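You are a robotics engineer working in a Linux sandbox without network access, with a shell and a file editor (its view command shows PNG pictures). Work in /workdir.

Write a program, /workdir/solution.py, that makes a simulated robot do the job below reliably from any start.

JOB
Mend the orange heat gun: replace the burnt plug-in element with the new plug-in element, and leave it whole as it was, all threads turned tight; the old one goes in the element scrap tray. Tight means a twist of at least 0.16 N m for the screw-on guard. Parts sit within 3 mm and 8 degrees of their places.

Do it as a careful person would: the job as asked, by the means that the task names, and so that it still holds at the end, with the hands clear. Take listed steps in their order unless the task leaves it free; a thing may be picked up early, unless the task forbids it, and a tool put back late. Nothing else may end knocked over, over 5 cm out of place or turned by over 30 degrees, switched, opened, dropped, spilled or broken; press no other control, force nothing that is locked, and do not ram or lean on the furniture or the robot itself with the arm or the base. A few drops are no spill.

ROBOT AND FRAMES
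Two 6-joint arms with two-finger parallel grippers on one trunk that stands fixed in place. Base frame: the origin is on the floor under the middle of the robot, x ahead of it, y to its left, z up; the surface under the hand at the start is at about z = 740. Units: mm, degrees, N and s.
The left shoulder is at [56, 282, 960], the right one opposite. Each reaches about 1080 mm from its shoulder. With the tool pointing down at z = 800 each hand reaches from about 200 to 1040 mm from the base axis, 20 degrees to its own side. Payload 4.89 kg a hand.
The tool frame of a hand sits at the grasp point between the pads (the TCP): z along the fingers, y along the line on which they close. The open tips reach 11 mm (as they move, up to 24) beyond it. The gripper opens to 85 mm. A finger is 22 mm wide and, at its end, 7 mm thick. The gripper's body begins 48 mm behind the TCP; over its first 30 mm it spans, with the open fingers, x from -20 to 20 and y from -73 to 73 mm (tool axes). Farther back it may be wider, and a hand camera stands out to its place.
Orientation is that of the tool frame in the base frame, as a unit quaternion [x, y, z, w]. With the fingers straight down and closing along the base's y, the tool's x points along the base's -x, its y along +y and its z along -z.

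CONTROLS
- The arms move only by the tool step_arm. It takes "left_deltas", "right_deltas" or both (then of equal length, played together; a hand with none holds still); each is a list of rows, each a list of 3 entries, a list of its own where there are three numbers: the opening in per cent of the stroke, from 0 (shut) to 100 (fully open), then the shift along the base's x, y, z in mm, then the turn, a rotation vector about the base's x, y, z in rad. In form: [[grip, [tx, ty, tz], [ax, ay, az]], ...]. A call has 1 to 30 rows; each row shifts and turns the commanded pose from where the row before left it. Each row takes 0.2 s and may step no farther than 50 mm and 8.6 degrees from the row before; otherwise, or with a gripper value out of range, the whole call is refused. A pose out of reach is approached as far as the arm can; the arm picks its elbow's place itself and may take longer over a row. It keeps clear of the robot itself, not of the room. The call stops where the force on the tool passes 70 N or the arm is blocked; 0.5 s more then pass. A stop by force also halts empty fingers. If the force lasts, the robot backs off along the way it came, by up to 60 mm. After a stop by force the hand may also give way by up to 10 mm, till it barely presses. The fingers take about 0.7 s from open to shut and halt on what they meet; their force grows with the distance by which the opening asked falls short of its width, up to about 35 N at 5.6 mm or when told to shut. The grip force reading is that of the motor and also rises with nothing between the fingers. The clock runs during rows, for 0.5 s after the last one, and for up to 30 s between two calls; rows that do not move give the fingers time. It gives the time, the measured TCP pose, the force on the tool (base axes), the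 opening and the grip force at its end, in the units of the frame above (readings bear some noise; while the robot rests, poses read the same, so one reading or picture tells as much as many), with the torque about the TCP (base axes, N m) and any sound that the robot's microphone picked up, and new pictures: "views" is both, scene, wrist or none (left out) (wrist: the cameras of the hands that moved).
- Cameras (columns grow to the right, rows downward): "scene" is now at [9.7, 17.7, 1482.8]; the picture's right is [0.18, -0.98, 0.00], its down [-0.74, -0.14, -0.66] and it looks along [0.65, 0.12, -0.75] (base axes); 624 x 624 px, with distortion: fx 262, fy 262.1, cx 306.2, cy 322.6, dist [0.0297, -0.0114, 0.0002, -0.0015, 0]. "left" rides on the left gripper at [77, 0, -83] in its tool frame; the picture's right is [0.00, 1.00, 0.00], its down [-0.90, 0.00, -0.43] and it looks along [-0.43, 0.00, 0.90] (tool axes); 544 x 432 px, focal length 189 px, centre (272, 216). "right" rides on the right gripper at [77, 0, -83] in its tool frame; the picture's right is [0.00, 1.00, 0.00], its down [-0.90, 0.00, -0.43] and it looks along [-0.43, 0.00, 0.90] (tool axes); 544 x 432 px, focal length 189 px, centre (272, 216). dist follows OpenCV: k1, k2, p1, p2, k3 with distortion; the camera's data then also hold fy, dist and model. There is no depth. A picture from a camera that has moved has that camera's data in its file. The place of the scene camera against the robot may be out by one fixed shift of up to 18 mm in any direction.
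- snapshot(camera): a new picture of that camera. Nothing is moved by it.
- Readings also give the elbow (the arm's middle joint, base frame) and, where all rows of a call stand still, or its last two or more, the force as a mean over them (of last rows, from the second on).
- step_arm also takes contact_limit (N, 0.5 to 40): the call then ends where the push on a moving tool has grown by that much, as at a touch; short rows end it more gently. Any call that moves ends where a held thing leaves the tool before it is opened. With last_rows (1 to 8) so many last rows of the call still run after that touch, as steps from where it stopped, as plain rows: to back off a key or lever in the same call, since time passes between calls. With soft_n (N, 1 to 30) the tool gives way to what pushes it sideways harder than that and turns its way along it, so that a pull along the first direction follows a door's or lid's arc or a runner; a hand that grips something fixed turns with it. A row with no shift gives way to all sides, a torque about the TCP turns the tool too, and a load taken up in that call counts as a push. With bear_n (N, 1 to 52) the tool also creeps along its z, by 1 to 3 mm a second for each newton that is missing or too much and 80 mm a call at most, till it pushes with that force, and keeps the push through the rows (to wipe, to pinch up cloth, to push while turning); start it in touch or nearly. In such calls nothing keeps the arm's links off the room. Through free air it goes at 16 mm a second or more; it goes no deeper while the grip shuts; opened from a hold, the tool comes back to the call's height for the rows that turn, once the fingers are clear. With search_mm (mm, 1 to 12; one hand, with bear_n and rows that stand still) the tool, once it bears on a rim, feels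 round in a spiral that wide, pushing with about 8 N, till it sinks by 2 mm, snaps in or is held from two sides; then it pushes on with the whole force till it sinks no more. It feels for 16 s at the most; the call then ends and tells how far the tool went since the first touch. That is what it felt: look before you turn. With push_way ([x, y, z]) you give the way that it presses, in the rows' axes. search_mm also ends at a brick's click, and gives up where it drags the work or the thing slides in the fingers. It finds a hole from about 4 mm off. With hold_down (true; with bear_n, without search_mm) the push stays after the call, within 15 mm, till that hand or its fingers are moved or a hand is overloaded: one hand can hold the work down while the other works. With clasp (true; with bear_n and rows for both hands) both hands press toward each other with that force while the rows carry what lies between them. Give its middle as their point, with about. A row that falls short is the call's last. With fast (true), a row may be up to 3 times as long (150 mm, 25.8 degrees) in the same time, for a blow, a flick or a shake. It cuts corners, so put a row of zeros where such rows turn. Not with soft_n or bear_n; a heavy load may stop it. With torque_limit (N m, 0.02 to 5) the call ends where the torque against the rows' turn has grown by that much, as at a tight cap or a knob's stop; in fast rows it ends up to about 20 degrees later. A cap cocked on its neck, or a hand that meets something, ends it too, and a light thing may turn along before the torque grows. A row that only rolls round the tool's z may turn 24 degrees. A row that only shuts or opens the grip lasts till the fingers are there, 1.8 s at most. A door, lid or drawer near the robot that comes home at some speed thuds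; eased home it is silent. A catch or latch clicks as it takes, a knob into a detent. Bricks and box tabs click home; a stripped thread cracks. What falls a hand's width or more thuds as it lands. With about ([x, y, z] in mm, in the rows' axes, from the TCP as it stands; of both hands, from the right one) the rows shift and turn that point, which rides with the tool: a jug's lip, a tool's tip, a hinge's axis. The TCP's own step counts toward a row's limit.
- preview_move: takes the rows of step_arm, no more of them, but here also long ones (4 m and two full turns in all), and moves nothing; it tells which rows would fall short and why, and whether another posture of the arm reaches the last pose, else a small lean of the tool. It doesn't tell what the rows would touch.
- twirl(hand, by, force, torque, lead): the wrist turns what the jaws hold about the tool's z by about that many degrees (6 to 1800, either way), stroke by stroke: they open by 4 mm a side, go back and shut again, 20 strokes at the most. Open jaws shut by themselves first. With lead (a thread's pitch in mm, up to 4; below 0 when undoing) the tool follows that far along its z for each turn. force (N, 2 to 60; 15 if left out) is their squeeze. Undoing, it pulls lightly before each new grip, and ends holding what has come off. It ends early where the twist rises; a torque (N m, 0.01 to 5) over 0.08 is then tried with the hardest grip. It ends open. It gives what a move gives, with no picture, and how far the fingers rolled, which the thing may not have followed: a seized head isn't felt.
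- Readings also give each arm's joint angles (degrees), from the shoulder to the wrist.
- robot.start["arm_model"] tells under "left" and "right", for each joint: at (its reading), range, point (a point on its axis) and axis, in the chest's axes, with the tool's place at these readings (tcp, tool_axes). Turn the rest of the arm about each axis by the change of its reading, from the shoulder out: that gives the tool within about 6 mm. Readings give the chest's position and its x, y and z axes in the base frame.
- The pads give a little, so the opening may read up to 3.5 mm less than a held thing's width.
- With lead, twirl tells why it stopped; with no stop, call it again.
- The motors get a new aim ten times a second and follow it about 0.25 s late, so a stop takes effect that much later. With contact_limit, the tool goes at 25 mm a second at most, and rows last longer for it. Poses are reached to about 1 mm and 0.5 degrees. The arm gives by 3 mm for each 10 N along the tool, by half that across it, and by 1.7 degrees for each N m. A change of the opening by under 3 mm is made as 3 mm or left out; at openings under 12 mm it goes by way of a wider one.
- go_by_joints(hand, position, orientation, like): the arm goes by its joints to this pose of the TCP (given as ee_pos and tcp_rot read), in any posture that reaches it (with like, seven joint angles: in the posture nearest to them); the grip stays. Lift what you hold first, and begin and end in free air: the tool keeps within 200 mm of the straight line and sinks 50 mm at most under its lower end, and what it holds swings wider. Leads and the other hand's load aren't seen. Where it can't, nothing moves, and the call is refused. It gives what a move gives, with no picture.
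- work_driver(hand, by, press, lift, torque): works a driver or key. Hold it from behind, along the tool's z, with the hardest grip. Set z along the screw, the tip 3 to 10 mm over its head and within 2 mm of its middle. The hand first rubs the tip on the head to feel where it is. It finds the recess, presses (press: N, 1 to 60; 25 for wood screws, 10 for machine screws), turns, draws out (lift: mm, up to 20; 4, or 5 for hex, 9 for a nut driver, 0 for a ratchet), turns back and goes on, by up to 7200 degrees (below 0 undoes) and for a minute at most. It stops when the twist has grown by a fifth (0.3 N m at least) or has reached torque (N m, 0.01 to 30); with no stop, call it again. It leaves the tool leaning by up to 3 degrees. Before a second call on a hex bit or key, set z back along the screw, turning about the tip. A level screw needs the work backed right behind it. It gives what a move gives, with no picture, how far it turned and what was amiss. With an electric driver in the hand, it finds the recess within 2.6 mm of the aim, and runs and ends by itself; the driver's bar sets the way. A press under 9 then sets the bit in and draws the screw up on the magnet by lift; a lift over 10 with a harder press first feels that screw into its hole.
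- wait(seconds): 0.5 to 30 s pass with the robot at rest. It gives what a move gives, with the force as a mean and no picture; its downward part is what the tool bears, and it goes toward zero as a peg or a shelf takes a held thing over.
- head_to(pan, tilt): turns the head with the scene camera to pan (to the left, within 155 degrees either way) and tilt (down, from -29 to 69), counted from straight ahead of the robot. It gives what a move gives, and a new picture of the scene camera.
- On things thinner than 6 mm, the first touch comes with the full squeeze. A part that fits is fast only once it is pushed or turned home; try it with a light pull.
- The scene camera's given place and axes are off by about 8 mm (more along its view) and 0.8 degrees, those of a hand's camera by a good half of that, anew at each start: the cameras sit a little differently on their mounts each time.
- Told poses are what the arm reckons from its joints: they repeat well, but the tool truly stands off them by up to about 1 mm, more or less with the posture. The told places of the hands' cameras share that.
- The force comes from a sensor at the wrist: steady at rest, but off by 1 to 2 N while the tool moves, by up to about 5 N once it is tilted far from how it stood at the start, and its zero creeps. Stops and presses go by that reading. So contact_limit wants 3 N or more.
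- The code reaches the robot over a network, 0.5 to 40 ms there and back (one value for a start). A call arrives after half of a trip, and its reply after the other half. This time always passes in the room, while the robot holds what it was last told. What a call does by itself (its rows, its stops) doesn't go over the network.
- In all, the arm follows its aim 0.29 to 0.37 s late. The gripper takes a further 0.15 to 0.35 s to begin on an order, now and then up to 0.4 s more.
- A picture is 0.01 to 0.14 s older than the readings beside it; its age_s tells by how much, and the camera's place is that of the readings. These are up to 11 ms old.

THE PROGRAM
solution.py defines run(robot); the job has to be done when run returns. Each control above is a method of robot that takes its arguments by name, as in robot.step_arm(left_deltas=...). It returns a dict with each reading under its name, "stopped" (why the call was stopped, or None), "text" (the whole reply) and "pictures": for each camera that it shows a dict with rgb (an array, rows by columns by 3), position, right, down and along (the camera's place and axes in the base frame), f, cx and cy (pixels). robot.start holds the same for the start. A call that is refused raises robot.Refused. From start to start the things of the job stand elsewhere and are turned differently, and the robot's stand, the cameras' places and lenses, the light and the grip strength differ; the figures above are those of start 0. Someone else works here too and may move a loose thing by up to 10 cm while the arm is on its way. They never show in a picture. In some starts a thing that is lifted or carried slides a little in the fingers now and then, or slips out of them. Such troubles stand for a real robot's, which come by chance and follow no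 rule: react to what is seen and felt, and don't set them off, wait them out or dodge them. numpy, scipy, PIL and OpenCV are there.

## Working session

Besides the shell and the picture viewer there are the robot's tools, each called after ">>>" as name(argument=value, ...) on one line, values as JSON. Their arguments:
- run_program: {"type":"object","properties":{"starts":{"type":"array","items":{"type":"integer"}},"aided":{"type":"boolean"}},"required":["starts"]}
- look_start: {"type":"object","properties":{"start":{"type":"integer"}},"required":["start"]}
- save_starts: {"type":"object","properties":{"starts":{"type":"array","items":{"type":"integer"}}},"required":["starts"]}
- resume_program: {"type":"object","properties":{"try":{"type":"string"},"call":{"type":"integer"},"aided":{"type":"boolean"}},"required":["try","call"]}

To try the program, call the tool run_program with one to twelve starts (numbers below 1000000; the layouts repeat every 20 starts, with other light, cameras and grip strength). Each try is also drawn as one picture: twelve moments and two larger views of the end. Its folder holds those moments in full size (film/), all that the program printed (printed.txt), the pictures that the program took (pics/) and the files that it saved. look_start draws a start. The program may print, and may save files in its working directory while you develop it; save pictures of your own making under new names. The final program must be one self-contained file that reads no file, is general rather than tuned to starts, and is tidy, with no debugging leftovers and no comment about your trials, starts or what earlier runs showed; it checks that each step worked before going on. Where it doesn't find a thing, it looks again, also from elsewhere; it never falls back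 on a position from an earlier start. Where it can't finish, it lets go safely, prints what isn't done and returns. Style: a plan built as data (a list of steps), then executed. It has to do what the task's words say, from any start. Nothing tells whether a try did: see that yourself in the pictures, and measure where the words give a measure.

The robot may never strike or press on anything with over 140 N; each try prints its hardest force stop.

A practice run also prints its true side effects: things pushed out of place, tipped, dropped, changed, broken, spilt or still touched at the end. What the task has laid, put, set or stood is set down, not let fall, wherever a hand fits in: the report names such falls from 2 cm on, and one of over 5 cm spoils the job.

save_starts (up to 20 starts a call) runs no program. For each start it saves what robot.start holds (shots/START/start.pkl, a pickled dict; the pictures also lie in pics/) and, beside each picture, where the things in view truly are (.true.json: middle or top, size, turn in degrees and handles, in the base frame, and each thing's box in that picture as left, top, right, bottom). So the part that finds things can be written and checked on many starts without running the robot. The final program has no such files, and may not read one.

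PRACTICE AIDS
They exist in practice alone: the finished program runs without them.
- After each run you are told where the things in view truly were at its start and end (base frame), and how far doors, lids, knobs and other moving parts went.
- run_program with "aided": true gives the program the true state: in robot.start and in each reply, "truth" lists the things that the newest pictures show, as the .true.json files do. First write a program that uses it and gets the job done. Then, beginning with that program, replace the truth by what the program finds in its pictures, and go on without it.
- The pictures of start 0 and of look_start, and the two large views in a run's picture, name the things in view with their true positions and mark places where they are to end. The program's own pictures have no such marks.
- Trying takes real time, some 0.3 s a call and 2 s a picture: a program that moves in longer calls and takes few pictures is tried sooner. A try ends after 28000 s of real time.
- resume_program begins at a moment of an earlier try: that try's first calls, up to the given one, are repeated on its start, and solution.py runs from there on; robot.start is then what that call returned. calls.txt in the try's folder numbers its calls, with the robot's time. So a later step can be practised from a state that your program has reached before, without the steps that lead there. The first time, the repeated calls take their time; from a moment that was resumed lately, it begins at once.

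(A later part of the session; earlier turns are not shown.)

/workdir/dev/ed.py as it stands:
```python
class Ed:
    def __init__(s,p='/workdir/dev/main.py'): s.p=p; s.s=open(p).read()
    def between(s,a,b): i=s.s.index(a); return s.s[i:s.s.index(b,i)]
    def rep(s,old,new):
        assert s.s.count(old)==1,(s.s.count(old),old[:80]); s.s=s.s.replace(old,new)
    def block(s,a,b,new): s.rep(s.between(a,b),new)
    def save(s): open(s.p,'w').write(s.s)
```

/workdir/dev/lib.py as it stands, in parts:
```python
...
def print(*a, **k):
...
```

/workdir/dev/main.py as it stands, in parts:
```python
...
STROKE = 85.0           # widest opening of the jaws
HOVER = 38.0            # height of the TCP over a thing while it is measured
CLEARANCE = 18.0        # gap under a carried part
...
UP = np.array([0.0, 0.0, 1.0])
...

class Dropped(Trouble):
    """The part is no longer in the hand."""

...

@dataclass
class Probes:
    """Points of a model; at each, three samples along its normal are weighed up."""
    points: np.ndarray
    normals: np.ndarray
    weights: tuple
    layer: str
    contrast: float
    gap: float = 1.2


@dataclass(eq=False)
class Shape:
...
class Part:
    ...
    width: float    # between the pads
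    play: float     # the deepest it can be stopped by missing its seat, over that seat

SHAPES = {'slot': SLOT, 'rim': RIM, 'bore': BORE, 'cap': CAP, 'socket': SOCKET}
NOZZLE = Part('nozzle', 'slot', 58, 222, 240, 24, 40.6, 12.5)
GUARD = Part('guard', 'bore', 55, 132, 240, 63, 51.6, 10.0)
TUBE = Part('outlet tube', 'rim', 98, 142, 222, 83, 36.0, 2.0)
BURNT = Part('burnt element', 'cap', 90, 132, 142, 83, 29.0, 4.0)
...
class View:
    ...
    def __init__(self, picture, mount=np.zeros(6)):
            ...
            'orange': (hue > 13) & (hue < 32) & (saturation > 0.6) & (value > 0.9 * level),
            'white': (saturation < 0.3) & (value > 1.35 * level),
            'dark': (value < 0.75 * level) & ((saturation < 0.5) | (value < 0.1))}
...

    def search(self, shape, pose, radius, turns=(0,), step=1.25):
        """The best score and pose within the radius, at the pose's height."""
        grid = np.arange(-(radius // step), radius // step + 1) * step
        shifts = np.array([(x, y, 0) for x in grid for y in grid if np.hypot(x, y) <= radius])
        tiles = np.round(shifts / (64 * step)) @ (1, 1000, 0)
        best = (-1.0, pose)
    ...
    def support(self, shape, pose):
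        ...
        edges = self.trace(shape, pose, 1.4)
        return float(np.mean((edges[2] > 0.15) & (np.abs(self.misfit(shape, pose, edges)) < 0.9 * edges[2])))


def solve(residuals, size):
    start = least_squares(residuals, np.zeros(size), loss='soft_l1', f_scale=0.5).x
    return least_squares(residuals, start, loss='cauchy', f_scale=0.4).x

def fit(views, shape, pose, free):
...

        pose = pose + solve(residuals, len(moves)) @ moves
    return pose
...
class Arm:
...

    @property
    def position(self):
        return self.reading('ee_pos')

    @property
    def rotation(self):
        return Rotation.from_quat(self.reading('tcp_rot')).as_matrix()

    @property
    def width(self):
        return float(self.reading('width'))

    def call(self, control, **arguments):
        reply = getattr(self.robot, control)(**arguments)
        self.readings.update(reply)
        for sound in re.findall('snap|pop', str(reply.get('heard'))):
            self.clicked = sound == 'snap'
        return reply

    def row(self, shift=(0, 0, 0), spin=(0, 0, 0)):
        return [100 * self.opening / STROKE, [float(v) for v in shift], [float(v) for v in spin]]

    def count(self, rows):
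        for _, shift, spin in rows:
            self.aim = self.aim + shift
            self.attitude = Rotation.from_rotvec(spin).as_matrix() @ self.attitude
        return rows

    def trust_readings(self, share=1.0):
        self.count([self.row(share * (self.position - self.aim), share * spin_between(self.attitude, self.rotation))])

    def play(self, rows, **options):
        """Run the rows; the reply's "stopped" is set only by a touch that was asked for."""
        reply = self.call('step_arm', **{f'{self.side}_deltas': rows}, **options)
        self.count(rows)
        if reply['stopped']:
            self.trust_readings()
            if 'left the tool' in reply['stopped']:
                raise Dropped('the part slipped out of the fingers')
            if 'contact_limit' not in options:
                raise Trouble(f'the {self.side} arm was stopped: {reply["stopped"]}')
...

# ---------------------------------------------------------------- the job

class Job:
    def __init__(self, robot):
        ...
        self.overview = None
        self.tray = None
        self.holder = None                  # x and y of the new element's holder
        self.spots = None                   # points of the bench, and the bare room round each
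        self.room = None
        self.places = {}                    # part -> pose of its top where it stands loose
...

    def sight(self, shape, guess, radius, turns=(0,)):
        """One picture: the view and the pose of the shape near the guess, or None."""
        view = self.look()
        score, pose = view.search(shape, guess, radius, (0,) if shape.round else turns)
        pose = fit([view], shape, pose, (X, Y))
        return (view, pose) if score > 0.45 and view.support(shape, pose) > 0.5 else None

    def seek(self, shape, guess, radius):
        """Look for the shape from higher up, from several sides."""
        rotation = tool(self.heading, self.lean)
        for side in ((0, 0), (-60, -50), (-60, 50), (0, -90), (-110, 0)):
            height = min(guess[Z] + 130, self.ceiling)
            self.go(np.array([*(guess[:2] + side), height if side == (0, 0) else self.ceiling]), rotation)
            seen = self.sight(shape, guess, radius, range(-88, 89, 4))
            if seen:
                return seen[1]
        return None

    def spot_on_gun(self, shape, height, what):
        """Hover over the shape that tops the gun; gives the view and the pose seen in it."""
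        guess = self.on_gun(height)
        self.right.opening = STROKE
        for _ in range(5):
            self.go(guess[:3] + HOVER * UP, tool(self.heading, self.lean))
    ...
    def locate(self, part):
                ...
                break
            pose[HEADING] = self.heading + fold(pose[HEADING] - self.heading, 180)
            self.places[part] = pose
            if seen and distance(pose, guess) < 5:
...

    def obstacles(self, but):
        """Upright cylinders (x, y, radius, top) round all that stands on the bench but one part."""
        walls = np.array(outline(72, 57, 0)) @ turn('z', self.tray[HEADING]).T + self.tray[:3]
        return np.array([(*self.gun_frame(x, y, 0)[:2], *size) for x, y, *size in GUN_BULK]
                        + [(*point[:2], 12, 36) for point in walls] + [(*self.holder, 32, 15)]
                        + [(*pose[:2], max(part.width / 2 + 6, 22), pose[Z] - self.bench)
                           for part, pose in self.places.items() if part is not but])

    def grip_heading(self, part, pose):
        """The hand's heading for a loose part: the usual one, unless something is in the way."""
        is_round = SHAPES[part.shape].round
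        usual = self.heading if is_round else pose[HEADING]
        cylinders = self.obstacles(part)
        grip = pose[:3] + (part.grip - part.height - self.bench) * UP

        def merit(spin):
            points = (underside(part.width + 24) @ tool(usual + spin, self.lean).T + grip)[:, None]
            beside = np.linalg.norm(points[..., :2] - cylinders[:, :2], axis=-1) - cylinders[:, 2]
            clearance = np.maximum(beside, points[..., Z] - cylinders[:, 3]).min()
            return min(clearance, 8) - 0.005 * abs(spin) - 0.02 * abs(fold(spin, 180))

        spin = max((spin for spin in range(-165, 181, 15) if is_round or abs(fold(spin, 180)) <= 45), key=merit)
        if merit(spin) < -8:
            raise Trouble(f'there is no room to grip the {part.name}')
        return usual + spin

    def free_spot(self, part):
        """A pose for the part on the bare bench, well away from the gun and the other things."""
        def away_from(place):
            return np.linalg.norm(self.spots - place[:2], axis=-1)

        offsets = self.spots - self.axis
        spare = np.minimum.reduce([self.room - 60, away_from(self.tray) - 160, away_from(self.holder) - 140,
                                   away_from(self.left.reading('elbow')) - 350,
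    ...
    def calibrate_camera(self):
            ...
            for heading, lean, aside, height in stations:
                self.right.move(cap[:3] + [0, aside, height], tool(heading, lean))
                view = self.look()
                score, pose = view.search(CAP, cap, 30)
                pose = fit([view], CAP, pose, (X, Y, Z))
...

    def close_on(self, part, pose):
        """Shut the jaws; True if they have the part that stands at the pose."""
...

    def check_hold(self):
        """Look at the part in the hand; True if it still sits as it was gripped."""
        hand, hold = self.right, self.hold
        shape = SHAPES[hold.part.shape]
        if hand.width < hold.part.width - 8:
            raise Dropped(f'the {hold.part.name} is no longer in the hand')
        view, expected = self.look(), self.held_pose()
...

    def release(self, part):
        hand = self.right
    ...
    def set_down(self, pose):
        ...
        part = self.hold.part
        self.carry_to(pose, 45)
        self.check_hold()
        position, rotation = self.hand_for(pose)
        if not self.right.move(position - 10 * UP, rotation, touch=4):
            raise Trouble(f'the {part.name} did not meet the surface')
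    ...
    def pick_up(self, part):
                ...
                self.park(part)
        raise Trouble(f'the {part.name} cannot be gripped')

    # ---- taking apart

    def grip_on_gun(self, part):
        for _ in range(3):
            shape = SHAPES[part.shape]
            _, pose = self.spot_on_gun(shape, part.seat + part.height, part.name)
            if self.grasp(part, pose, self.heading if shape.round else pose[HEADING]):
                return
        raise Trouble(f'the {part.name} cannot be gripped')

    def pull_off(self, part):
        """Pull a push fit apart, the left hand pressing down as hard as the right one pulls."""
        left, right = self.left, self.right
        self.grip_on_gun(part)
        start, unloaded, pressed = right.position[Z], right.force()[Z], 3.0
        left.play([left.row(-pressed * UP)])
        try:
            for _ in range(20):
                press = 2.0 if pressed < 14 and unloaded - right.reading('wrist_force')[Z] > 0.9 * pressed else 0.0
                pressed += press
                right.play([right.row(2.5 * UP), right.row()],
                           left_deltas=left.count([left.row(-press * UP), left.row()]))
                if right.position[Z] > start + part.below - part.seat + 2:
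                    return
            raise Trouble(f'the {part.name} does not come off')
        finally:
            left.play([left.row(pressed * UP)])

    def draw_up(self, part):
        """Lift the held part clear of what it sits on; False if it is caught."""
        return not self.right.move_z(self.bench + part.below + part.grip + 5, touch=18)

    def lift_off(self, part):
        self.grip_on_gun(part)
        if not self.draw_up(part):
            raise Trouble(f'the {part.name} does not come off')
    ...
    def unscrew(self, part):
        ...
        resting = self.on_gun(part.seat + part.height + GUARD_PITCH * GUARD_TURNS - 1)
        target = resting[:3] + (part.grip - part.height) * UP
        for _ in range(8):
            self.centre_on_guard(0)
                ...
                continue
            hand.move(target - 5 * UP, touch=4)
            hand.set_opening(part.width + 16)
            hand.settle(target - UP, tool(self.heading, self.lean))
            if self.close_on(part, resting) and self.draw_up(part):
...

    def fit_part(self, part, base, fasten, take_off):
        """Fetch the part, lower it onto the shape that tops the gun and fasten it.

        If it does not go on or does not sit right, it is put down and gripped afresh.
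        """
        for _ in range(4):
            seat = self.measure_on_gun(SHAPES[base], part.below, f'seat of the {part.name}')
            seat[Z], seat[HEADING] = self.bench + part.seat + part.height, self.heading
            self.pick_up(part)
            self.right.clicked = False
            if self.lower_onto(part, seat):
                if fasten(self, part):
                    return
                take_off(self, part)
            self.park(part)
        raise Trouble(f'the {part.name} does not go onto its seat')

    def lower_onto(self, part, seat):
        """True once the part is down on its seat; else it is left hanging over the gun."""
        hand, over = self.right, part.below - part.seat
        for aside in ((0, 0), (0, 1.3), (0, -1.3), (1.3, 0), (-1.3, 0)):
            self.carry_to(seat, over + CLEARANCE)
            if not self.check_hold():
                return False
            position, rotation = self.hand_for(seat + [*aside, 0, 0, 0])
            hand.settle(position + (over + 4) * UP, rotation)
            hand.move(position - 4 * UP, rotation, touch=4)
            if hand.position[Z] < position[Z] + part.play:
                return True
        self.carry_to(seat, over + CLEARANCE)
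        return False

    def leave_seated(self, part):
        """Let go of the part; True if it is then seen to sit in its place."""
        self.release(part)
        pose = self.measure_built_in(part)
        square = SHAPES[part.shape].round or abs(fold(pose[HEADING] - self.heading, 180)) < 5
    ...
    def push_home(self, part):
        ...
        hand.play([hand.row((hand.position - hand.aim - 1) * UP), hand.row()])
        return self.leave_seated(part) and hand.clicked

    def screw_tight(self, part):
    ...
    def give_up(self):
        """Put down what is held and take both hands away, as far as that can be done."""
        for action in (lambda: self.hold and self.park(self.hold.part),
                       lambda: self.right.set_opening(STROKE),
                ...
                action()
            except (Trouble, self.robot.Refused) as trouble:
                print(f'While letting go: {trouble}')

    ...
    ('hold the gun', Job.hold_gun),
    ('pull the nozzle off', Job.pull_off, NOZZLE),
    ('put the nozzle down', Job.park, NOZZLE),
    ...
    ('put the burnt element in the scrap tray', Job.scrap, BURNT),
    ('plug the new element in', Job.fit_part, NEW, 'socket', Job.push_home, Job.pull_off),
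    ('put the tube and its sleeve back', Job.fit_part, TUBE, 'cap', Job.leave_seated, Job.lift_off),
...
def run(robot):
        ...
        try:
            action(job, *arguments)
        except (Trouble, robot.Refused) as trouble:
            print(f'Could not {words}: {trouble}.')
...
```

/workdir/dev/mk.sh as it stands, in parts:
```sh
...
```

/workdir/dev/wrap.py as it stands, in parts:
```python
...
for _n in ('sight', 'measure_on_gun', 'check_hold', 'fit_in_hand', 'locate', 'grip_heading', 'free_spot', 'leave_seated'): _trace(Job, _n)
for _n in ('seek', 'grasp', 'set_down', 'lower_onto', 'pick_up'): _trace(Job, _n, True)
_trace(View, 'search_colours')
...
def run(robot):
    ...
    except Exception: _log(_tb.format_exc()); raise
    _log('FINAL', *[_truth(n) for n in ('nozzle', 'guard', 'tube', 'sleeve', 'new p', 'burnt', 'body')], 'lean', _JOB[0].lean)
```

View /workdir/pics/slotends.png

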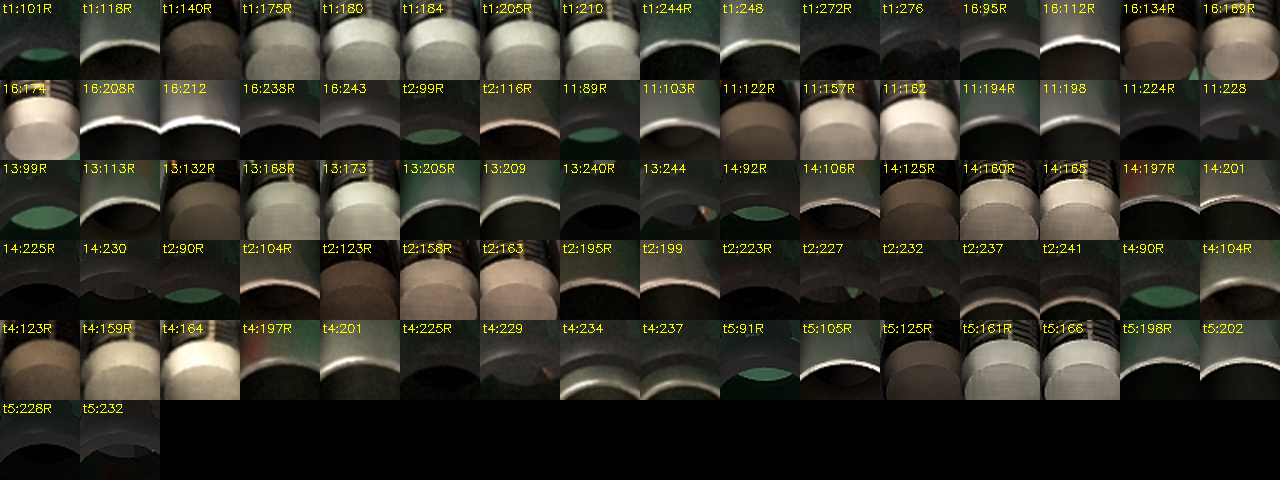

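```bash
cd /workdir/dev; python3 - <<'E'
from ed import Ed
e=Ed()
e.rep("'white': (saturation < 0.3) & (value > 1.35 * level),","'white': (saturation < 0.42) & (value > 1.15 * level) & ~bench,")
e.rep("NOZZLE = Part('nozzle', 'slot', 58, 222, 240, 24, 40.6, 12.5)","NOZZLE = Part('nozzle', 'slot', 58, 222, 240, 24, 40.6, 13.5)")
e.rep("63, 51.6, 10.0)","63, 51.6, 12.0)")
e.rep("83, 36.0, 2.0)","83, 36.0, 5.0)")
e.rep("    play: float     # the deepest it can be stopped by missing its seat, over that seat","    play: float     # how far over that place it may rest before it is fastened")

# ---- seeing
e.rep('''    def search(self, shape, pose, radius, turns=(0,), step=1.25):
        """The best score and pose within the radius, at the pose's height."""
        grid = np.arange(-(radius // step), radius // step + 1) * step
        shifts = np.array([(x, y, 0) for x in grid for y in grid if np.hypot(x, y) <= radius])
''','''    def search(self, shape, pose, radius, turns=(0,), step=1.25, taken=()):
        """The best score and pose within the radius, at the pose's height, but not at taken places."""
        grid = np.arange(-(radius // step), radius // step + 1) * step
        shifts = np.array([(x, y, 0) for x in grid for y in grid if np.hypot(x, y) <= radius])
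        for place in taken:
            shifts = shifts[np.linalg.norm(shifts[:, :2] + pose[:2] - place[:2], axis=1) > 20]
''')
e.rep('''        return float(np.mean((edges[2] > 0.15) & (np.abs(self.misfit(shape, pose, edges)) < 0.9 * edges[2])))
''','''        return float(np.mean((edges[2] > 0.15) & (np.abs(self.misfit(shape, pose, edges)) < 0.9 * edges[2])))

    def patch(self, point, half_width, half_height):
        size = (2 * half_width + 1, 2 * half_height + 1)
        return cv2.getRectSubPix(self.layers['light'], size, tuple(map(float, self.pixels(point))))
''')
e.rep("        pose = pose + solve(residuals, len(moves)) @ moves","        pose = pose + np.clip(solve(residuals, len(moves)), -8, 8) @ moves")

e.block("@dataclass\nclass Hold:","# ---------------------------------------------------------------- the job",'''@dataclass
class Hold:
    """How a part sits in the right hand, and how it looked when it was gripped."""
    part: Part
    top: np.ndarray             # the middle of its top, in the tool's frame
    spin: float                 # its heading less the hand's
    lean: float                 # the lean of the hand at which it is upright
    bias: np.ndarray = None     # what a fit in the hand's picture adds to its pose
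    patch: np.ndarray = None    # the picture of its top's nearest edge


''')
e.rep('''        self.tray = None
        self.holder = None                  # x and y of the new element's holder
''','''        self.tray = None
        self.holder = None                  # x and y of the new element's holder
        self.jaw_offsets = []               # how far beside the TCP the jaws were seen to shut
''')

e.block("    def sight(self, shape","    def spot_on_gun(",'''    def sight(self, shape, guess, radius, turns=(0,)):
        """One picture: the view and the pose of the shape near the guess, or None."""
        view = self.look()
        others = [place for place in self.places.values() if distance(place, guess) > 25]
        score, pose = view.search(shape, guess, radius, (0,) if shape.round else turns, taken=others)
        pose = fit([view], shape, pose, (X, Y))
        return (view, pose) if score > 0.45 and view.support(shape, pose) > 0.5 else None

    def seek(self, shape, guess, radius):
        """Look for the shape from higher up, from several sides."""
        rotation = tool(self.heading, self.lean)
        for side in ((0, 0), (-60, -50), (-60, 50), (0, -90), (-110, 0)):
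            position = np.array([*(guess[:2] + side), min(guess[Z] + 130, self.ceiling)])
            if self.clearance(position, rotation, STROKE) < 15:
                position[Z] = self.ceiling
            if self.right.reaches([*position[:2], self.ceiling], rotation):
                self.go(position, rotation)
                seen = self.sight(shape, guess, radius, range(-88, 89, 4))
                if seen:
                    return seen[1]
        return None

''')
e.rep('''            pose[HEADING] = self.heading + fold(pose[HEADING] - self.heading, 180)
''','''            pose[HEADING] = self.heading + (0 if shape.round else fold(pose[HEADING] - self.heading, 180))
''')
e.block("    def obstacles(self, but):","    def free_spot(",'''    def obstacles(self, but):
        """Upright cylinders (x, y, radius, top) round all that is known to stand on the bench."""
        cylinders = [(*self.gun_frame(x, y, 0)[:2], *size) for x, y, *size in GUN_BULK]
        cylinders += [(*pose[:2], max(part.width / 2 + 6, 22), pose[Z] - self.bench)
                      for part, pose in self.places.items() if part is not but]
        if self.tray is not None:
            walls = np.array(outline(72, 57, 0)) @ turn('z', self.tray[HEADING]).T + self.tray[:3]
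            cylinders += [(*point[:2], 12, 36) for point in walls] + [(*self.holder, 32, 15)]
        return np.array(cylinders)

    def clearance(self, position, rotation, opening, but=None):
        """The least gap between the right hand at that pose and the things, but for one part."""
        cylinders = self.obstacles(but)
        points = (underside(opening) @ rotation.T + position - self.bench * UP)[:, None]
        beside = np.linalg.norm(points[..., :2] - cylinders[:, :2], axis=-1) - cylinders[:, 2]
        return np.maximum(beside, points[..., Z] - cylinders[:, 3]).min()

    def grip_heading(self, part, pose):
        """The hand's heading for a loose part: the usual one, unless something is in the way."""
        is_round = SHAPES[part.shape].round
        usual = self.heading if is_round else pose[HEADING]
        grip = pose[:3] + (part.grip - part.height) * UP

        def merit(spin):
            gap = self.clearance(grip, tool(usual + spin, self.lean), part.width + 24, part)
            return min(gap, 8) - 0.005 * abs(spin) - 0.02 * abs(fold(spin, 180))

        spin = max((spin for spin in range(-165, 181, 15) if is_round or abs(fold(spin, 180)) <= 45), key=merit)
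        if merit(spin) < -8:
            raise Trouble(f'there is no room to grip the {part.name}')
        return usual + spin

''')
e.rep('''                self.right.move(cap[:3] + [0, aside, height], tool(heading, lean))
                view = self.look()
''','''                position, rotation = cap[:3] + [0, aside, height], tool(heading, lean)
                if self.clearance(position, rotation, STROKE, NEW) < 10:
                    position[Z] = self.ceiling
                self.right.move(position, rotation)
                view = self.look()
''')

e.block("    def close_on(self, part, pose):","    def release(self, part):",'''    @property
    def jaw_offset(self):
        return float(np.median(self.jaw_offsets or [0.0]))

    def grip_point(self, part, pose, rotation):
        """Where the TCP has to be for the jaws to shut evenly on the part."""
        return pose[:3] + (part.grip - part.height) * UP - self.jaw_offset * rotation[:, 1]

    def close_on(self, part, pose):
        """Shut the jaws; True if they have the part that stands at the pose."""
        hand = self.right
        hand.set_opening(0)
        if abs(hand.width - part.width) > 2.5:
            return False
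        top = hand.rotation.T @ (pose[:3] - hand.position)
        top[Y] = self.jaw_offset
        spin = fold(pose[HEADING] - self.hand_heading(), 360 if SHAPES[part.shape].round else 180)
        self.hold = Hold(part, top, spin, self.lean)
        self.places.pop(part, None)
        return True

    def grasp(self, part, pose, heading):
        """Grip the part that stands at the pose; False if it is no longer there."""
        hand = self.right
        rotation = tool(heading, self.lean)
        target = self.grip_point(part, pose, rotation)
        hand.opening = part.width + 24
        hand.settle([*target[:2], pose[Z] + 26], rotation)
        seen = self.sight(SHAPES[part.shape], pose, 6)
        if not seen or distance(seen[1], pose) > 3 or hand.move(target, rotation, touch=5):
            hand.move_z(pose[Z] + HOVER)
            return False
        hand.settle(target, rotation)
        if not self.close_on(part, pose):
            self.release(part)
            return False
        self.note_hold()
        return True

    def note_hold(self):
        """See where the jaws have put the part, and keep its look to compare with."""
        hand, hold, view = self.right, self.hold, self.look()
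        shape, seen = SHAPES[hold.part.shape], self.held_pose()
        if not shape.round:
            seen = view.search(shape, seen, 2.5, np.arange(-10, 11, 2.5))[1]
        seen = self.fit_in_hand(view, seen)
        self.jaw_offsets.append(np.clip((seen[:3] - hand.position) @ hand.rotation[:, 1], -2.5, 2.5))
        hold.top[Y] = self.jaw_offset
        hold.spin = seen[HEADING] - self.hand_heading()
        hold.bias = seen - self.held_pose()
        hold.patch = view.patch(self.nearest_edge(), 9, 13)

    def fit_in_hand(self, view, pose):
        shape = SHAPES[self.hold.part.shape]
        return fit([view], shape, pose, (X, Y, Z, TILT) if shape in (RIM, BORE) else (X, Y))

    def nearest_edge(self):
        """The point of the held part's solid top that is nearest to the camera."""
        pose = self.held_pose()
        if self.hold.part is NOZZLE:
            return pose[:3] + turn('z', pose[HEADING] - HALF_FACET) @ [24, 0, 0]
        return pose[:3] + turn('z', self.hand_heading()) @ [13, 0, 0]

    def check_hold(self):
        """Look at the part in the hand; True if it still sits as it was gripped."""
        hold, shape = self.hold, SHAPES[self.hold.part.shape]
        if self.right.width < hold.part.width - 8:
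            raise Dropped
        view, expected = self.look(), self.held_pose() + hold.bias
        if shape in (RIM, BORE):
            seen = self.fit_in_hand(view, expected)
            return (view.support(shape, seen) > 0.55 and distance(seen, expected) < 1.8
                    and abs(seen[Z] - expected[Z]) < 3.5 and abs(seen[TILT] - expected[TILT]) < 2.5)
        likeness = cv2.matchTemplate(view.patch(self.nearest_edge(), 12, 38), hold.patch, cv2.TM_CCOEFF_NORMED).max(1)
        return likeness.max() > 0.6 and abs(likeness.argmax() - len(likeness) // 2) <= 3

''')
e.rep("raise Dropped('the part slipped out of the fingers')","raise Dropped")
e.rep('''class Dropped(Trouble):
    """The part is no longer in the hand."""''','''class Dropped(Exception):
    """The part is no longer in the hand."""''')
e.rep('''        self.carry_to(pose, 45)
        self.check_hold()
        position, rotation = self.hand_for(pose)
        if not self.right.move(position - 10 * UP, rotation, touch=4):''','''        self.carry_to(pose, 45)
        self.check_grip()
        position, rotation = self.hand_for(pose)
        if not self.right.move(position - 12 * UP, rotation, touch=4):''')
e.rep('''    def check_hold(self):
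        """Look at the part in the hand; True if it still sits as it was gripped."""
        hold, shape = self.hold, SHAPES[self.hold.part.shape]
        if self.right.width < hold.part.width - 8:
            raise Dropped
''','''    def check_grip(self):
        if self.right.width < self.hold.part.width - 8:
            raise Dropped

    def check_hold(self):
        """Look at the part in the hand; True if it still sits as it was gripped."""
        self.check_grip()
        hold, shape = self.hold, SHAPES[self.hold.part.shape]
''')
e.rep('''        raise Trouble(f'the {part.name} cannot be gripped')

    # ---- taking apart

    def grip_on_gun(self, part):
        for _ in range(3):
            shape = SHAPES[part.shape]
            _, pose = self.spot_on_gun(shape, part.seat + part.height, part.name)
            if self.grasp(part, pose, self.heading if shape.round else pose[HEADING]):
                return
''','''        raise Trouble(f'the {part.name} cannot be gripped')

    def find_dropped(self):
        """Look for the part that has slipped out; if it is not on the bench, it is back on the gun."""
        part, last_held = self.hold.part, self.right.position
        self.hold = None
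        self.right.set_opening(part.width + 24)
        pose = self.seek(SHAPES[part.shape], np.array([*last_held[:2], self.bench + part.height, self.heading, 0]), 130)
        if pose is not None:
            self.places[part] = pose
        elif distance(last_held, self.axis) > 40:
            raise Trouble(f'the {part.name} has fallen and is not to be seen standing')

    def attempt(self, action, *arguments):
        """Do a step; begin it again if a part slips out of the fingers."""
        for _ in range(5):
            try:
                return action(self, *arguments)
            except Dropped:
                self.find_dropped()
        raise Trouble('the part keeps slipping out of the fingers')

    # ---- taking apart

    def remove(self, part, take_off, put_away):
        if part in self.places:
            self.pick_up(part)
        else:
            take_off(self, part)
        put_away(self, part)

    def grip_on_gun(self, part):
        for _ in range(3):
            pose = self.measure_built_in(part)
            if self.grasp(part, pose, pose[HEADING]):
                return
''')
e.rep('''        self.grip_on_gun(part)
        start, unloaded, pressed = right.position[Z], right.force()[Z], 3.0
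''','''        if not self.hold:
            self.grip_on_gun(part)
        unloaded, pressed = right.force()[Z], 3.0
''')
e.rep("if right.position[Z] > start + part.below - part.seat + 2:","if right.position[Z] > self.bench + part.below + part.grip + 2:")
e.rep('''        target = resting[:3] + (part.grip - part.height) * UP
        for _ in range(8):''','''        rotation = tool(self.heading, self.lean)
        target = self.grip_point(part, resting, rotation)
        for _ in range(8):''')
e.rep('''            hand.move(target - 5 * UP, touch=4)
            hand.set_opening(part.width + 16)
            hand.settle(target - UP, tool(self.heading, self.lean))''','''            hand.move([*self.axis, target[Z] - 5], touch=4)
            hand.set_opening(part.width + 16)
            hand.settle(target - UP, rotation)''')

e.block("    def fit_part(self","    def leave_seated(",'''    def fit_part(self, part, base, fasten, take_off):
        """Fetch the part, lower it onto the shape that tops the gun and fasten it.

        If it does not go on or does not sit right, it is put down and gripped afresh.
        """
        for _ in range(6):
            if part not in self.places:
                self.remove(part, take_off, Job.park)
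            seat = self.measure_on_gun(SHAPES[base], part.below, f'seat of the {part.name}')
            seat[Z], seat[HEADING] = self.bench + part.seat + part.height, self.heading
            self.pick_up(part)
            self.right.clicked = False
            if not self.lower_onto(part, seat):
                self.park(part)
            elif fasten(self, part):
                return
        raise Trouble(f'the {part.name} does not go onto its seat')

    def lower_onto(self, part, seat):
        """True once the part is down on its seat; a firmer push tells rubbing from a miss."""
        hand, over = self.right, part.below - part.seat
        self.carry_to(seat, over + CLEARANCE)
        if not self.check_hold():
            return False
        hand.move_z(hand.aim[Z] - CLEARANCE + 7)
        for aside in ((0, 0), (0, 1.3), (0, -1.3), (1.3, 0), (-1.3, 0)):
            position, rotation = self.hand_for(seat + [*aside, 0, 0, 0])
            hand.settle([*position[:2], hand.aim[Z]], rotation)
            for push in (4, 10):
                hand.move(position - 4 * UP, rotation, touch=push)
                if hand.position[Z] < position[Z] + part.play:
                    return True
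            hand.move_z(hand.position[Z] + 5)
        return False

''')
e.rep('''        return self.leave_seated(part) and hand.clicked
''','''        return hand.clicked and self.leave_seated(part)
''')
e.rep('''        for action in (lambda: self.hold and self.park(self.hold.part),''','''        for action in (lambda: self.hold and self.park(self.hold.part),''')
e.rep('''            except (Trouble, self.robot.Refused) as trouble:
                print(f'While letting go: {trouble}')''','''            except (Trouble, Dropped, self.robot.Refused) as trouble:
                print(f'While letting go: {trouble!r}')''')
e.block("    ('pull the nozzle off'","    ('plug the new element in'",'''    ('pull the nozzle off', Job.remove, NOZZLE, Job.pull_off, Job.park),
    ('unscrew the guard', Job.remove, GUARD, Job.unscrew, Job.park),
    ('lift the tube and its sleeve off', Job.remove, TUBE, Job.lift_off, Job.park),
    ('pull the burnt element out and scrap it', Job.remove, BURNT, Job.pull_off, Job.scrap),
''')
e.rep("            action(job, *arguments)\n","            job.attempt(action, *arguments)\n")
e.save()
E
grep -n "hold.bias\|\.bias" main.py wrap.py
```

```text
main.py:832:        hold.bias = seen - self.held_pose()
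main.py:854:        view, expected = self.look(), self.held_pose() + hold.bias
wrap.py:53:        if name in ('check_hold', 'fit_in_hand') and s.hold: t = [_truth(s.hold.part.name), 'expected', _show(s.held_pose()), 'bias', _show(s.hold.bias)]
```

```bash
cd /workdir/dev; python3 - <<'E'
from ed import Ed
e=Ed()
e.rep('class Dropped(Exception):','class Dropped(Trouble):')
e.rep("""            if 'left the tool' in reply['stopped']:
                raise Dropped
""","""            if 'left the tool' in reply['stopped']:
                raise Dropped('the part slipped out of the fingers')
""")
e.rep("""            raise Dropped

    def check_hold""","""            raise Dropped('the part is no longer in the hand')

    def check_hold""")
e.block("    def find_dropped(self):","    def grip_on_gun(",'''    def find_dropped(self, part):
        """Look for a part that has slipped out: it stands on the bench, or is back on the gun."""
        self.hold = None
        self.right.set_opening(part.width + 24)
        guess = np.array([*self.right.position[:2], self.bench + part.height, self.heading, 0.0])
        pose = self.seek(SHAPES[part.shape], guess, 130)
        if pose is not None:
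            self.places[part] = pose
        elif distance(guess, self.axis) > 40:
            raise Trouble(f'the {part.name} has fallen and is not to be seen standing')

    # ---- taking apart

    def remove(self, part, take_off, put_away):
        """Take the part off the gun and put it away; fetch it again if it slips out."""
        for _ in range(5):
            try:
                if part in self.places:
                    self.pick_up(part)
                else:
                    take_off(self, part)
                put_away(self, part)
                return
            except Dropped:
                self.find_dropped(part)
        raise Trouble(f'the {part.name} keeps slipping out of the fingers')

''')
e.rep('''            self.pick_up(part)
            self.right.clicked = False
            if not self.lower_onto(part, seat):
                self.park(part)
            elif fasten(self, part):
                return
''','''            try:
                self.pick_up(part)
                self.right.clicked = False
                if not self.lower_onto(part, seat):
                    self.park(part)
                elif fasten(self, part):
                    return
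            except Dropped:
                self.find_dropped(part)
''')
e.rep('''            except (Trouble, Dropped, self.robot.Refused) as trouble:
                print(f'While letting go: {trouble!r}')''','''            except (Trouble, self.robot.Refused) as trouble:
                print(f'While letting go: {trouble}')''')
e.rep("            job.attempt(action, *arguments)\n","            action(job, *arguments)\n")
e.save()
w=Ed('/workdir/dev/wrap.py')
w.rep("for _n in ('seek', 'grasp', 'set_down', 'lower_onto', 'pick_up')","for _n in ('seek', 'grasp', 'set_down', 'lower_onto', 'pick_up', 'find_dropped')")
w.rep("'lean', _JOB[0].lean)","'lean', _JOB[0].lean, 'jaw', np.array(_JOB[0].jaw_offsets))")
w.save()
E
python3 t3.py | cut -c1-120; ./mk.sh; cat > summ.py <<'E'
import sys,re,glob,collections
for run in sorted(glob.glob('/workdir/runs/%s_*'%sys.argv[1]),key=lambda r:int(r.split('start')[-1])):
    try: L=open(run+'/log.txt').read().split('\n')
    except: print(run,open(run+'/printed.txt').read()[:300]); continue
    ev=[];step=''
    for l in L:
        if l.startswith('====='): step=' '.join(l.split()[1:4])
        for key,lab in (('< check_hold -> False','slid'),('> seek','seek'),('> find_dropped','DROP'),('-> None$','none'),('< grasp.*-> False','nograsp'),('< lower_onto.*-> False','nolower'),('< leave_seated.*-> False','noseat'),('out of reach','REACH'),('Traceback','TRACE'),('thud','thud'),('force on the tool passed|blocked','FORCE')):
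            if re.search(key,l) and (lab!='none' or l.startswith('< sight')): ev.append((step,lab))
    c=collections.Counter(ev); last=[l for l in L if re.match(r'\s+#\d+ \[',l)][-1].split()[:2]
    print(run.split('/')[-1],last,open(run+'/printed.txt').read().strip().split('\n')[0][:130]); print('    ',', '.join(f'{s}:{k}x{n}' for (s,k),n in c.items()))
    if len(sys.argv)>2: print('    ',[l for l in L if l.startswith('FINAL')][0][6:].replace('T[','[').replace(' tilt 0',''))
E
```

```text
/024_start1 [680. -50.] 1.00 [679.24 -45.9 ] [1. 1. 1. 1. 1.] | false 0.47 [784. 168.]
024_start16 [780.   0.] 1.00 [776.26  -1.12] [1.   1.   1.   1.   0.71] | false 0.50 [700. 574.]
/024_start2 [680. -50.] 0.99 [675.43 -45.71] [1.   1.   1.   1.   0.93] | false 0.47 [584. 520.]
/024_start5 [680.  50.] 1.00 [673.24  46.37] [1. 1. 1. 1. 1.] | false 0.53 [584. 620.]
026_start11 [680. -50.] 1.00 [674.94 -46.76] [1.   1.   1.   1.   0.93] | false 0.51 [592. 528.]
026_start13 [680.  50.] 1.00 [669.52  49.33] [1. 1. 1. 1. 1.] | false 0.50 [584. 616.]
026_start14 [ 680. -100.] 1.00 [ 672.44 -101.32] [1. 1. 1. 1. 1.] | false 0.50 [592. 478.]
026_start15 [ 730. -100.] 1.00 [725.29 -96.12] [1. 1. 1. 1. 1.] | false 0.50 [646. 474.]
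026_start17 [ 730. -100.] 0.98 [726.71 -97.43] [1.   0.97 0.94 1.   1.  ] | false 0.47 [626. 478.]
/026_start2 [680. -50.] 1.00 [675.29 -46.  ] [1.   1.   1.   1.   0.88] | false 0.48 [592. 528.]
/026_start4 [ 680. -100.] 1.00 [ 673.09 -103.41] [1.   1.   1.   1.   0.95] | false 0.50 [588. 474.]
/026_start5 [680.  50.] 1.00 [673.45  46.39] [1. 1. 1. 1. 1.] | false 0.50 [584. 624.]
```

>>> run_program(starts=[2,4,15,17,18,13], aided=true)

```text
start 2: the program ran to its end; ended at 693 s after 353 calls; force stops 0; side effects: none; picture: runs/027_start2/film.png
truly, at the start (base frame, mm): flanged outlet tube middle [600.0, 120.0, 931.0], turned -90.0 degrees; new plug-in element middle [680.0, -50.0, 788.0], turned -90.0 degrees; screw-on guard middle [600.0, 120.0, 899.0], turned -90.0 degrees; wide nozzle middle [600.0, 120.0, 991.0], turned -90.0 degrees; element scrap tray top [515.0, -209.0, 744.0], turned -98.0 degrees; element scrap tray middle [515.0, -209.0, 757.0], turned -98.0 degrees
truly, at the end (base frame, mm): flanged outlet tube middle [601.0, 120.0, 931.0], turned -89.0 degrees; new plug-in element middle [601.0, 120.0, 917.0], turned -90.0 degrees; screw-on guard middle [601.0, 120.0, 900.0], turned 1.0 degrees; wide nozzle middle [601.0, 120.0, 991.0], turned -87.0 degrees; burnt plug-in element middle [515.0, -208.0, 789.0], turned -93.0 degrees; element scrap tray top [515.0, -209.0, 744.0], turned -98.0 degrees; stripped gun body middle [601.0, 185.0, 815.0], turned -90.0 degrees; hot end leaflet middle [791.0, 304.0, 873.0], turned -85.0 degrees; element scrap tray middle [515.0, -209.0, 757.0], turned -98.0 degrees; guide pillar middle [605.0, 645.0, 777.0], turned -90.0 degrees
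The heat gun is mended.

start 4: the program ran to its end; ended at 598 s after 304 calls; force stops 0; side effects: none; picture: runs/027_start4/film.png
truly, at the start (base frame, mm): flanged outlet tube middle [600.0, 70.0, 931.0], turned -90.0 degrees; new plug-in element middle [680.0, -100.0, 788.0], turned -90.0 degrees; screw-on guard middle [600.0, 70.0, 899.0], turned -90.0 degrees; wide nozzle middle [600.0, 70.0, 991.0], turned -90.0 degrees; element scrap tray top [566.0, -277.0, 744.0], turned -120.0 degrees; element scrap tray middle [566.0, -277.0, 757.0], turned -120.0 degrees
truly, at the end (base frame, mm): flanged outlet tube middle [598.0, 70.0, 931.0], turned -93.0 degrees; new plug-in element middle [599.0, 70.0, 917.0], turned -90.0 degrees; screw-on guard middle [599.0, 70.0, 899.0], turned -3.0 degrees; wide nozzle middle [598.0, 70.0, 991.0], turned -91.0 degrees; burnt plug-in element middle [565.0, -276.0, 789.0], turned -90.0 degrees; element scrap tray top [566.0, -277.0, 744.0], turned -120.0 degrees; stripped gun body middle [599.0, 135.0, 815.0], turned -90.0 degrees; hot end leaflet middle [808.0, 470.0, 873.0], turned -108.0 degrees; guide pillar middle [605.0, 595.0, 777.0], turned -90.0 degrees; element scrap tray middle [566.0, -277.0, 757.0], turned -120.0 degrees
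The heat gun is mended.

start 15: the program ran to its end; ended at 602 s after 360 calls; force stops 0; side effects: none; picture: runs/027_start15/film.png
truly, at the start (base frame, mm): flanged outlet tube middle [650.0, 70.0, 931.0], turned -90.0 degrees; new plug-in element middle [730.0, -100.0, 788.0], turned -90.0 degrees; screw-on guard middle [650.0, 70.0, 899.0], turned -90.0 degrees; wide nozzle middle [650.0, 70.0, 991.0], turned -90.0 degrees; element scrap tray top [518.0, -130.0, 744.0], turned -116.0 degrees; element scrap tray middle [518.0, -130.0, 757.0], turned -116.0 degrees
truly, at the end (base frame, mm): flanged outlet tube middle [510.0, 126.0, 789.0], turned -68.0 degrees; mica sleeve middle [509.0, 125.0, 760.0], turned -68.0 degrees; new plug-in element middle [651.0, 70.0, 917.0], turned -90.0 degrees; screw-on guard middle [494.0, -304.0, 767.0], turned -7.0 degrees; wide nozzle middle [418.0, 54.0, 769.0], turned -86.0 degrees; burnt plug-in element middle [517.0, -128.0, 789.0], turned -90.0 degrees; element scrap tray top [518.0, -130.0, 744.0], turned -116.0 degrees; stripped gun body middle [651.0, 135.0, 815.0], turned -90.0 degrees; hot end leaflet middle [816.0, 375.0, 873.0], turned -86.0 degrees; element scrap tray middle [518.0, -130.0, 757.0], turned -116.0 degrees; guide pillar middle [655.0, 595.0, 777.0], turned -90.0 degrees
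Could not put the tube and its sleeve back: the outlet tube cannot be gripped.
Not done: put the tube and its sleeve back; screw the guard on tight; push the nozzle on; let go of the gun; check the gun; take the hands away.

start 17: the program ran to its end; ended at 612 s after 308 calls; force stops 0; side effects: none; picture: runs/027_start17/film.png
truly, at the start (base frame, mm): flanged outlet tube middle [650.0, 70.0, 931.0], turned -90.0 degrees; new plug-in element middle [730.0, -100.0, 788.0], turned -90.0 degrees; screw-on guard middle [650.0, 70.0, 899.0], turned -90.0 degrees; wide nozzle middle [650.0, 70.0, 991.0], turned -90.0 degrees; element scrap tray top [617.0, -122.0, 744.0], turned -72.0 degrees
truly, at the end (base frame, mm): flanged outlet tube middle [650.0, 70.0, 931.0], turned -88.0 degrees; new plug-in element middle [650.0, 69.0, 917.0], turned -90.0 degrees; screw-on guard middle [650.0, 69.0, 899.0], turned -11.0 degrees; wide nozzle middle [650.0, 70.0, 991.0], turned -90.0 degrees; burnt plug-in element middle [618.0, -120.0, 789.0], turned -90.0 degrees; element scrap tray top [617.0, -122.0, 744.0], turned -72.0 degrees; stripped gun body middle [650.0, 134.0, 815.0], turned -90.0 degrees; hot end leaflet middle [818.0, 410.0, 873.0], turned -85.0 degrees; element scrap tray middle [617.0, -122.0, 757.0], turned -72.0 degrees; guide pillar middle [655.0, 595.0, 777.0], turned -90.0 degrees
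The heat gun is mended.

start 18: the program ran to its end; ended at 670 s after 305 calls; force stops 0; side effects: none; picture: runs/027_start18/film.png
truly, at the start (base frame, mm): flanged outlet tube middle [650.0, 120.0, 931.0], turned -90.0 degrees; new plug-in element middle [730.0, -50.0, 788.0], turned -90.0 degrees; screw-on guard middle [650.0, 120.0, 899.0], turned -90.0 degrees; wide nozzle middle [650.0, 120.0, 991.0], turned -90.0 degrees; element scrap tray top [573.0, -171.0, 744.0], turned -77.0 degrees
truly, at the end (base frame, mm): flanged outlet tube middle [651.0, 120.0, 931.0], turned -90.0 degrees; new plug-in element middle [651.0, 120.0, 917.0], turned -90.0 degrees; screw-on guard middle [651.0, 120.0, 899.0], turned -3.0 degrees; wide nozzle middle [539.0, -38.0, 754.0], turned 31.0 degrees; burnt plug-in element middle [571.0, -170.0, 789.0], turned -90.0 degrees; element scrap tray top [573.0, -171.0, 744.0], turned -77.0 degrees; stripped gun body middle [651.0, 185.0, 815.0], turned -90.0 degrees; hot end leaflet middle [888.0, 315.0, 873.0], turned -85.0 degrees; element scrap tray middle [573.0, -171.0, 757.0], turned -77.0 degrees; guide pillar middle [655.0, 645.0, 777.0], turned -90.0 degrees
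Could not push the nozzle on: the nozzle has fallen and is not to be seen standing.
Not done: push the nozzle on; let go of the gun; check the gun; take the hands away.

start 13: the program ran to its end; ended at 670 s after 349 calls; force stops 0; side effects: none; picture: runs/027_start13/film.png
truly, at the start (base frame, mm): flanged outlet tube middle [600.0, 220.0, 931.0], turned -90.0 degrees; new plug-in element middle [680.0, 50.0, 788.0], turned -90.0 degrees; screw-on guard middle [600.0, 220.0, 899.0], turned -90.0 degrees; wide nozzle middle [600.0, 220.0, 991.0], turned -90.0 degrees; element scrap tray top [470.0, -87.0, 744.0], turned -122.0 degrees; element scrap tray middle [470.0, -87.0, 757.0], turned -122.0 degrees; stripped gun body middle [600.0, 285.0, 815.0], turned -90.0 degrees
truly, at the end (base frame, mm): flanged outlet tube middle [599.0, 219.0, 931.0], turned -94.0 degrees; new plug-in element middle [599.0, 220.0, 917.0], turned -93.0 degrees; screw-on guard middle [599.0, 220.0, 900.0], turned 0.0 degrees; wide nozzle middle [599.0, 219.0, 991.0], turned -91.0 degrees; burnt plug-in element middle [471.0, -87.0, 789.0], turned -91.0 degrees; element scrap tray top [470.0, -87.0, 744.0], turned -122.0 degrees; stripped gun body middle [599.0, 285.0, 815.0], turned -90.0 degrees; hot end leaflet middle [818.0, 388.0, 873.0], turned -91.0 degrees; element scrap tray middle [470.0, -87.0, 757.0], turned -122.0 degrees; guide pillar middle [605.0, 745.0, 777.0], turned -90.0 degrees
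The heat gun is mended.
```

```bash
cd /workdir; python3 dev/summ.py 027; grep -n -B6 -A3 "left the tool" runs/027_start{15,18}/log.txt | cut -c14-260
```

```text
027_start2 ['#353', '[693]'] The heat gun is mended.
     put the tube:slidx1, put the tube:nolowerx1, push the nozzle:DROPx1, push the nozzle:seekx1
027_start4 ['#304', '[598]'] The heat gun is mended.
     
027_start13 ['#349', '[670]'] The heat gun is mended.
     plug the new:slidx1, plug the new:nolowerx1, screw the guard:nonex1, screw the guard:seekx1
027_start15 ['#360', '[602]'] Could not put the tube and its sleeve back: the outlet tube cannot be gripped.
     pull the nozzle:DROPx1, pull the nozzle:seekx1, pull the nozzle:nonex5, put the tube:DROPx1, put the tube:seekx1
027_start17 ['#308', '[612]'] The heat gun is mended.
     
027_start18 ['#305', '[670]'] Could not push the nozzle on: the nozzle has fallen and is not to be seen standing.
     push the nozzle:thudx1, push the nozzle:DROPx1, push the nozzle:seekx1, push the nozzle:nonex5
t15/log.txt-90-  #59 [75] r step_ p=[651.4 70.9 1003.3] h=-82.5 z=[-0.2 -0.0] j7=-67.9 f=[0.3 -0.4 -0.6] w=40.3 e=[0.1 0.2 -0.1][-0.0 0.1 -0.0] L=[650.9 140.8 816.7] [-7.8 0.3 25.7] 
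t15/log.txt-91-  #60 [76] r step_ p=[651.4 70.7 1006.3] h=-82.5 z=[-0.1 0.1] j7=-67.9 f=[0.1 0.0 -0.9] w=40.3 e=[0.1 -0.0 0.4][0.1 0.0 -0.0] L=[650.9 140.8 816.7] [-8.9 1.3 26.6] 
t15/log.txt-92-  #61 [77] r step_ p=[651.2 70.8 1008.7] h=-82.5 z=[-0.1 0.1] j7=-67.9 f=[0.3 0.0 -0.8] w=40.3 e=[-0.1 0.1 0.3][0.1 0.0 -0.0] L=[650.9 140.8 816.7] [-8.0 0.2 24.5] 
t15/log.txt-93-  #62 [78] l step_ p=[650.9 140.8 816.8] h=89.7 z=[0.2 -28.9] j7=-87.5 f=[-1.9 1.1 0.5] w=48.7 
t15/log.txt-94-< free_spot nozzle -> [420.17 26.01 799.88 -82.6 0. ] T[nozzle [652, 70, 1011] top 1040 yaw -90 tilt 0]
t15/log.txt-95-> set_down [420.17 26.01 799.88 -82.6 0. ]
t15/log.txt:96:  #63 [79] r step_ p=[651.4 70.4 1064.9] h=-82.5 z=[-0.0 0.2] j7=-67.9 f=[0.1 -0.4 -0.8] w=29.4 ## stopped in row 3 (right hand): the held thing left the tool; the commanded pose is now the measured one
t15/log.txt-97-> find_dropped nozzle
t15/log.txt-98-  #64 [81] r step_ p=[651.3 70.4 1065.1] h=-82.5 z=[-0.0 0.2] j7=-67.9 f=[0.2 -0.1 -0.4] w=64.5 e=[-0.1 0.0 0.2][-0.0 -0.0 0.0] 
t15/log.txt-99-> seek slot [651.3 70.4 799.88 -82.6 0. ] 130

t15/log.txt-359-  #242 [465] r step_* p=[510.5 126.5 824.8] h=-97.7 z=[0.0 0.0] j7=-42.8 f=[-0.2 0.3 0.3] w=60.5 e=[-0.4 0.2 -0.1][0.0 0.0 -0.1] 
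t15/log.txt-360-  #243 [466] r step_ p=[510.5 126.5 825.0] h=-97.7 z=[0.0 0.0] j7=-42.7 f=[-0.4 0.7 0.7] w=60.5 e=[-0.4 0.2 0.1][0.0 0.0 -0.1] 
t15/log.txt-361-  #244 [468] r step_ p=[510.5 126.5 825.0] h=-97.7 z=[-0.2 0.0] j7=-42.8 f=[0.0 0.5 0.4] w=35.6 e=[-0.3 0.2 0.1][0.0 0.2 -0.1] 
t15/log.txt-362-  #245 snapshot
t15/log.txt-363-< fit_in_hand view -> [510.66 126.26 839.46 -82.6 2.09] T[tube [510, 125, 789] top 838 yaw -91 tilt 0] expected [510.53 126.34 839.88 -82.6 -0.01] bias None support 1.00
t15/log.txt-364-< grasp outlet tube -> True T[tube [510, 125, 789] top 838 yaw -91 tilt 0]
t15/log.txt:365:  #246 [470] r step_ p=[510.7 126.4 864.8] h=-97.7 z=[0.0 0.0] j7=-42.8 f=[-0.3 0.6 -0.6] w=24.8 ## stopped in row 3 (right hand): the held thing left the tool; the commanded pose is now the measured one
t15/log.txt-366-> find_dropped outlet tube
t15/log.txt-367-  #247 [471] r step_ p=[510.7 126.4 864.8] h=-97.7 z=[0.0 0.0] j7=-42.7 f=[0.0 0.8 -0.4] w=60.8 e=[0.0 0.0 0.0][-0.0 -0.0 -0.0] 
t15/log.txt-368-> seek rim [510.7 126.4 839.88 -82.6 0. ] 130

t18/log.txt-412-  #274 snapshot
t18/log.txt-413-< fit_in_hand view -> [432.19 38.31 798.83 -83.1 0. ] T[nozzle [431, 39, 770] top 799 yaw -91 tilt 0] expected [432.4 39.54 798.83 -83.11 -0. ] bias None support 0.72
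t18/log.txt-414-< grasp nozzle -> True T[nozzle [431, 39, 770] top 799 yaw -91 tilt 0]
t18/log.txt-415-  #275 [584] r step_ p=[430.5 39.3 805.7] h=-83.2 z=[0.0 -0.0] j7=-58.8 f=[0.6 -0.5 -1.1] w=40.3 e=[-0.1 -0.1 0.2][0.0 0.0 -0.1] 
t18/log.txt-416-< pick_up nozzle -> None T[nozzle [430, 39, 810] top 839 yaw -91 tilt 0]
t18/log.txt-417-> lower_onto nozzle [ 652.76 119.56 1020.83 -82.41 0. ]
t18/log.txt:418:  #276 [586] r step_ p=[430.8 39.4 1048.9] h=-83.2 z=[0.0 -0.2] j7=-58.7 f=[0.5 -0.1 -0.7] w=0.0 ## heard: thud | stopped in row 8 (right hand): the held thing left the tool; the commanded pose is now the measured one
t18/log.txt-419-> find_dropped nozzle
t18/log.txt-420-  #277 [588] r step_ p=[430.9 39.4 1048.9] h=-83.2 z=[-0.1 -0.1] j7=-58.8 f=[0.6 -0.1 -0.8] w=64.6 e=[0.1 0.0 0.0][0.1 0.1 -0.0] 
t18/log.txt-421-> seek slot [430.9 39.4 798.83 -82.41 0. ] 130
```

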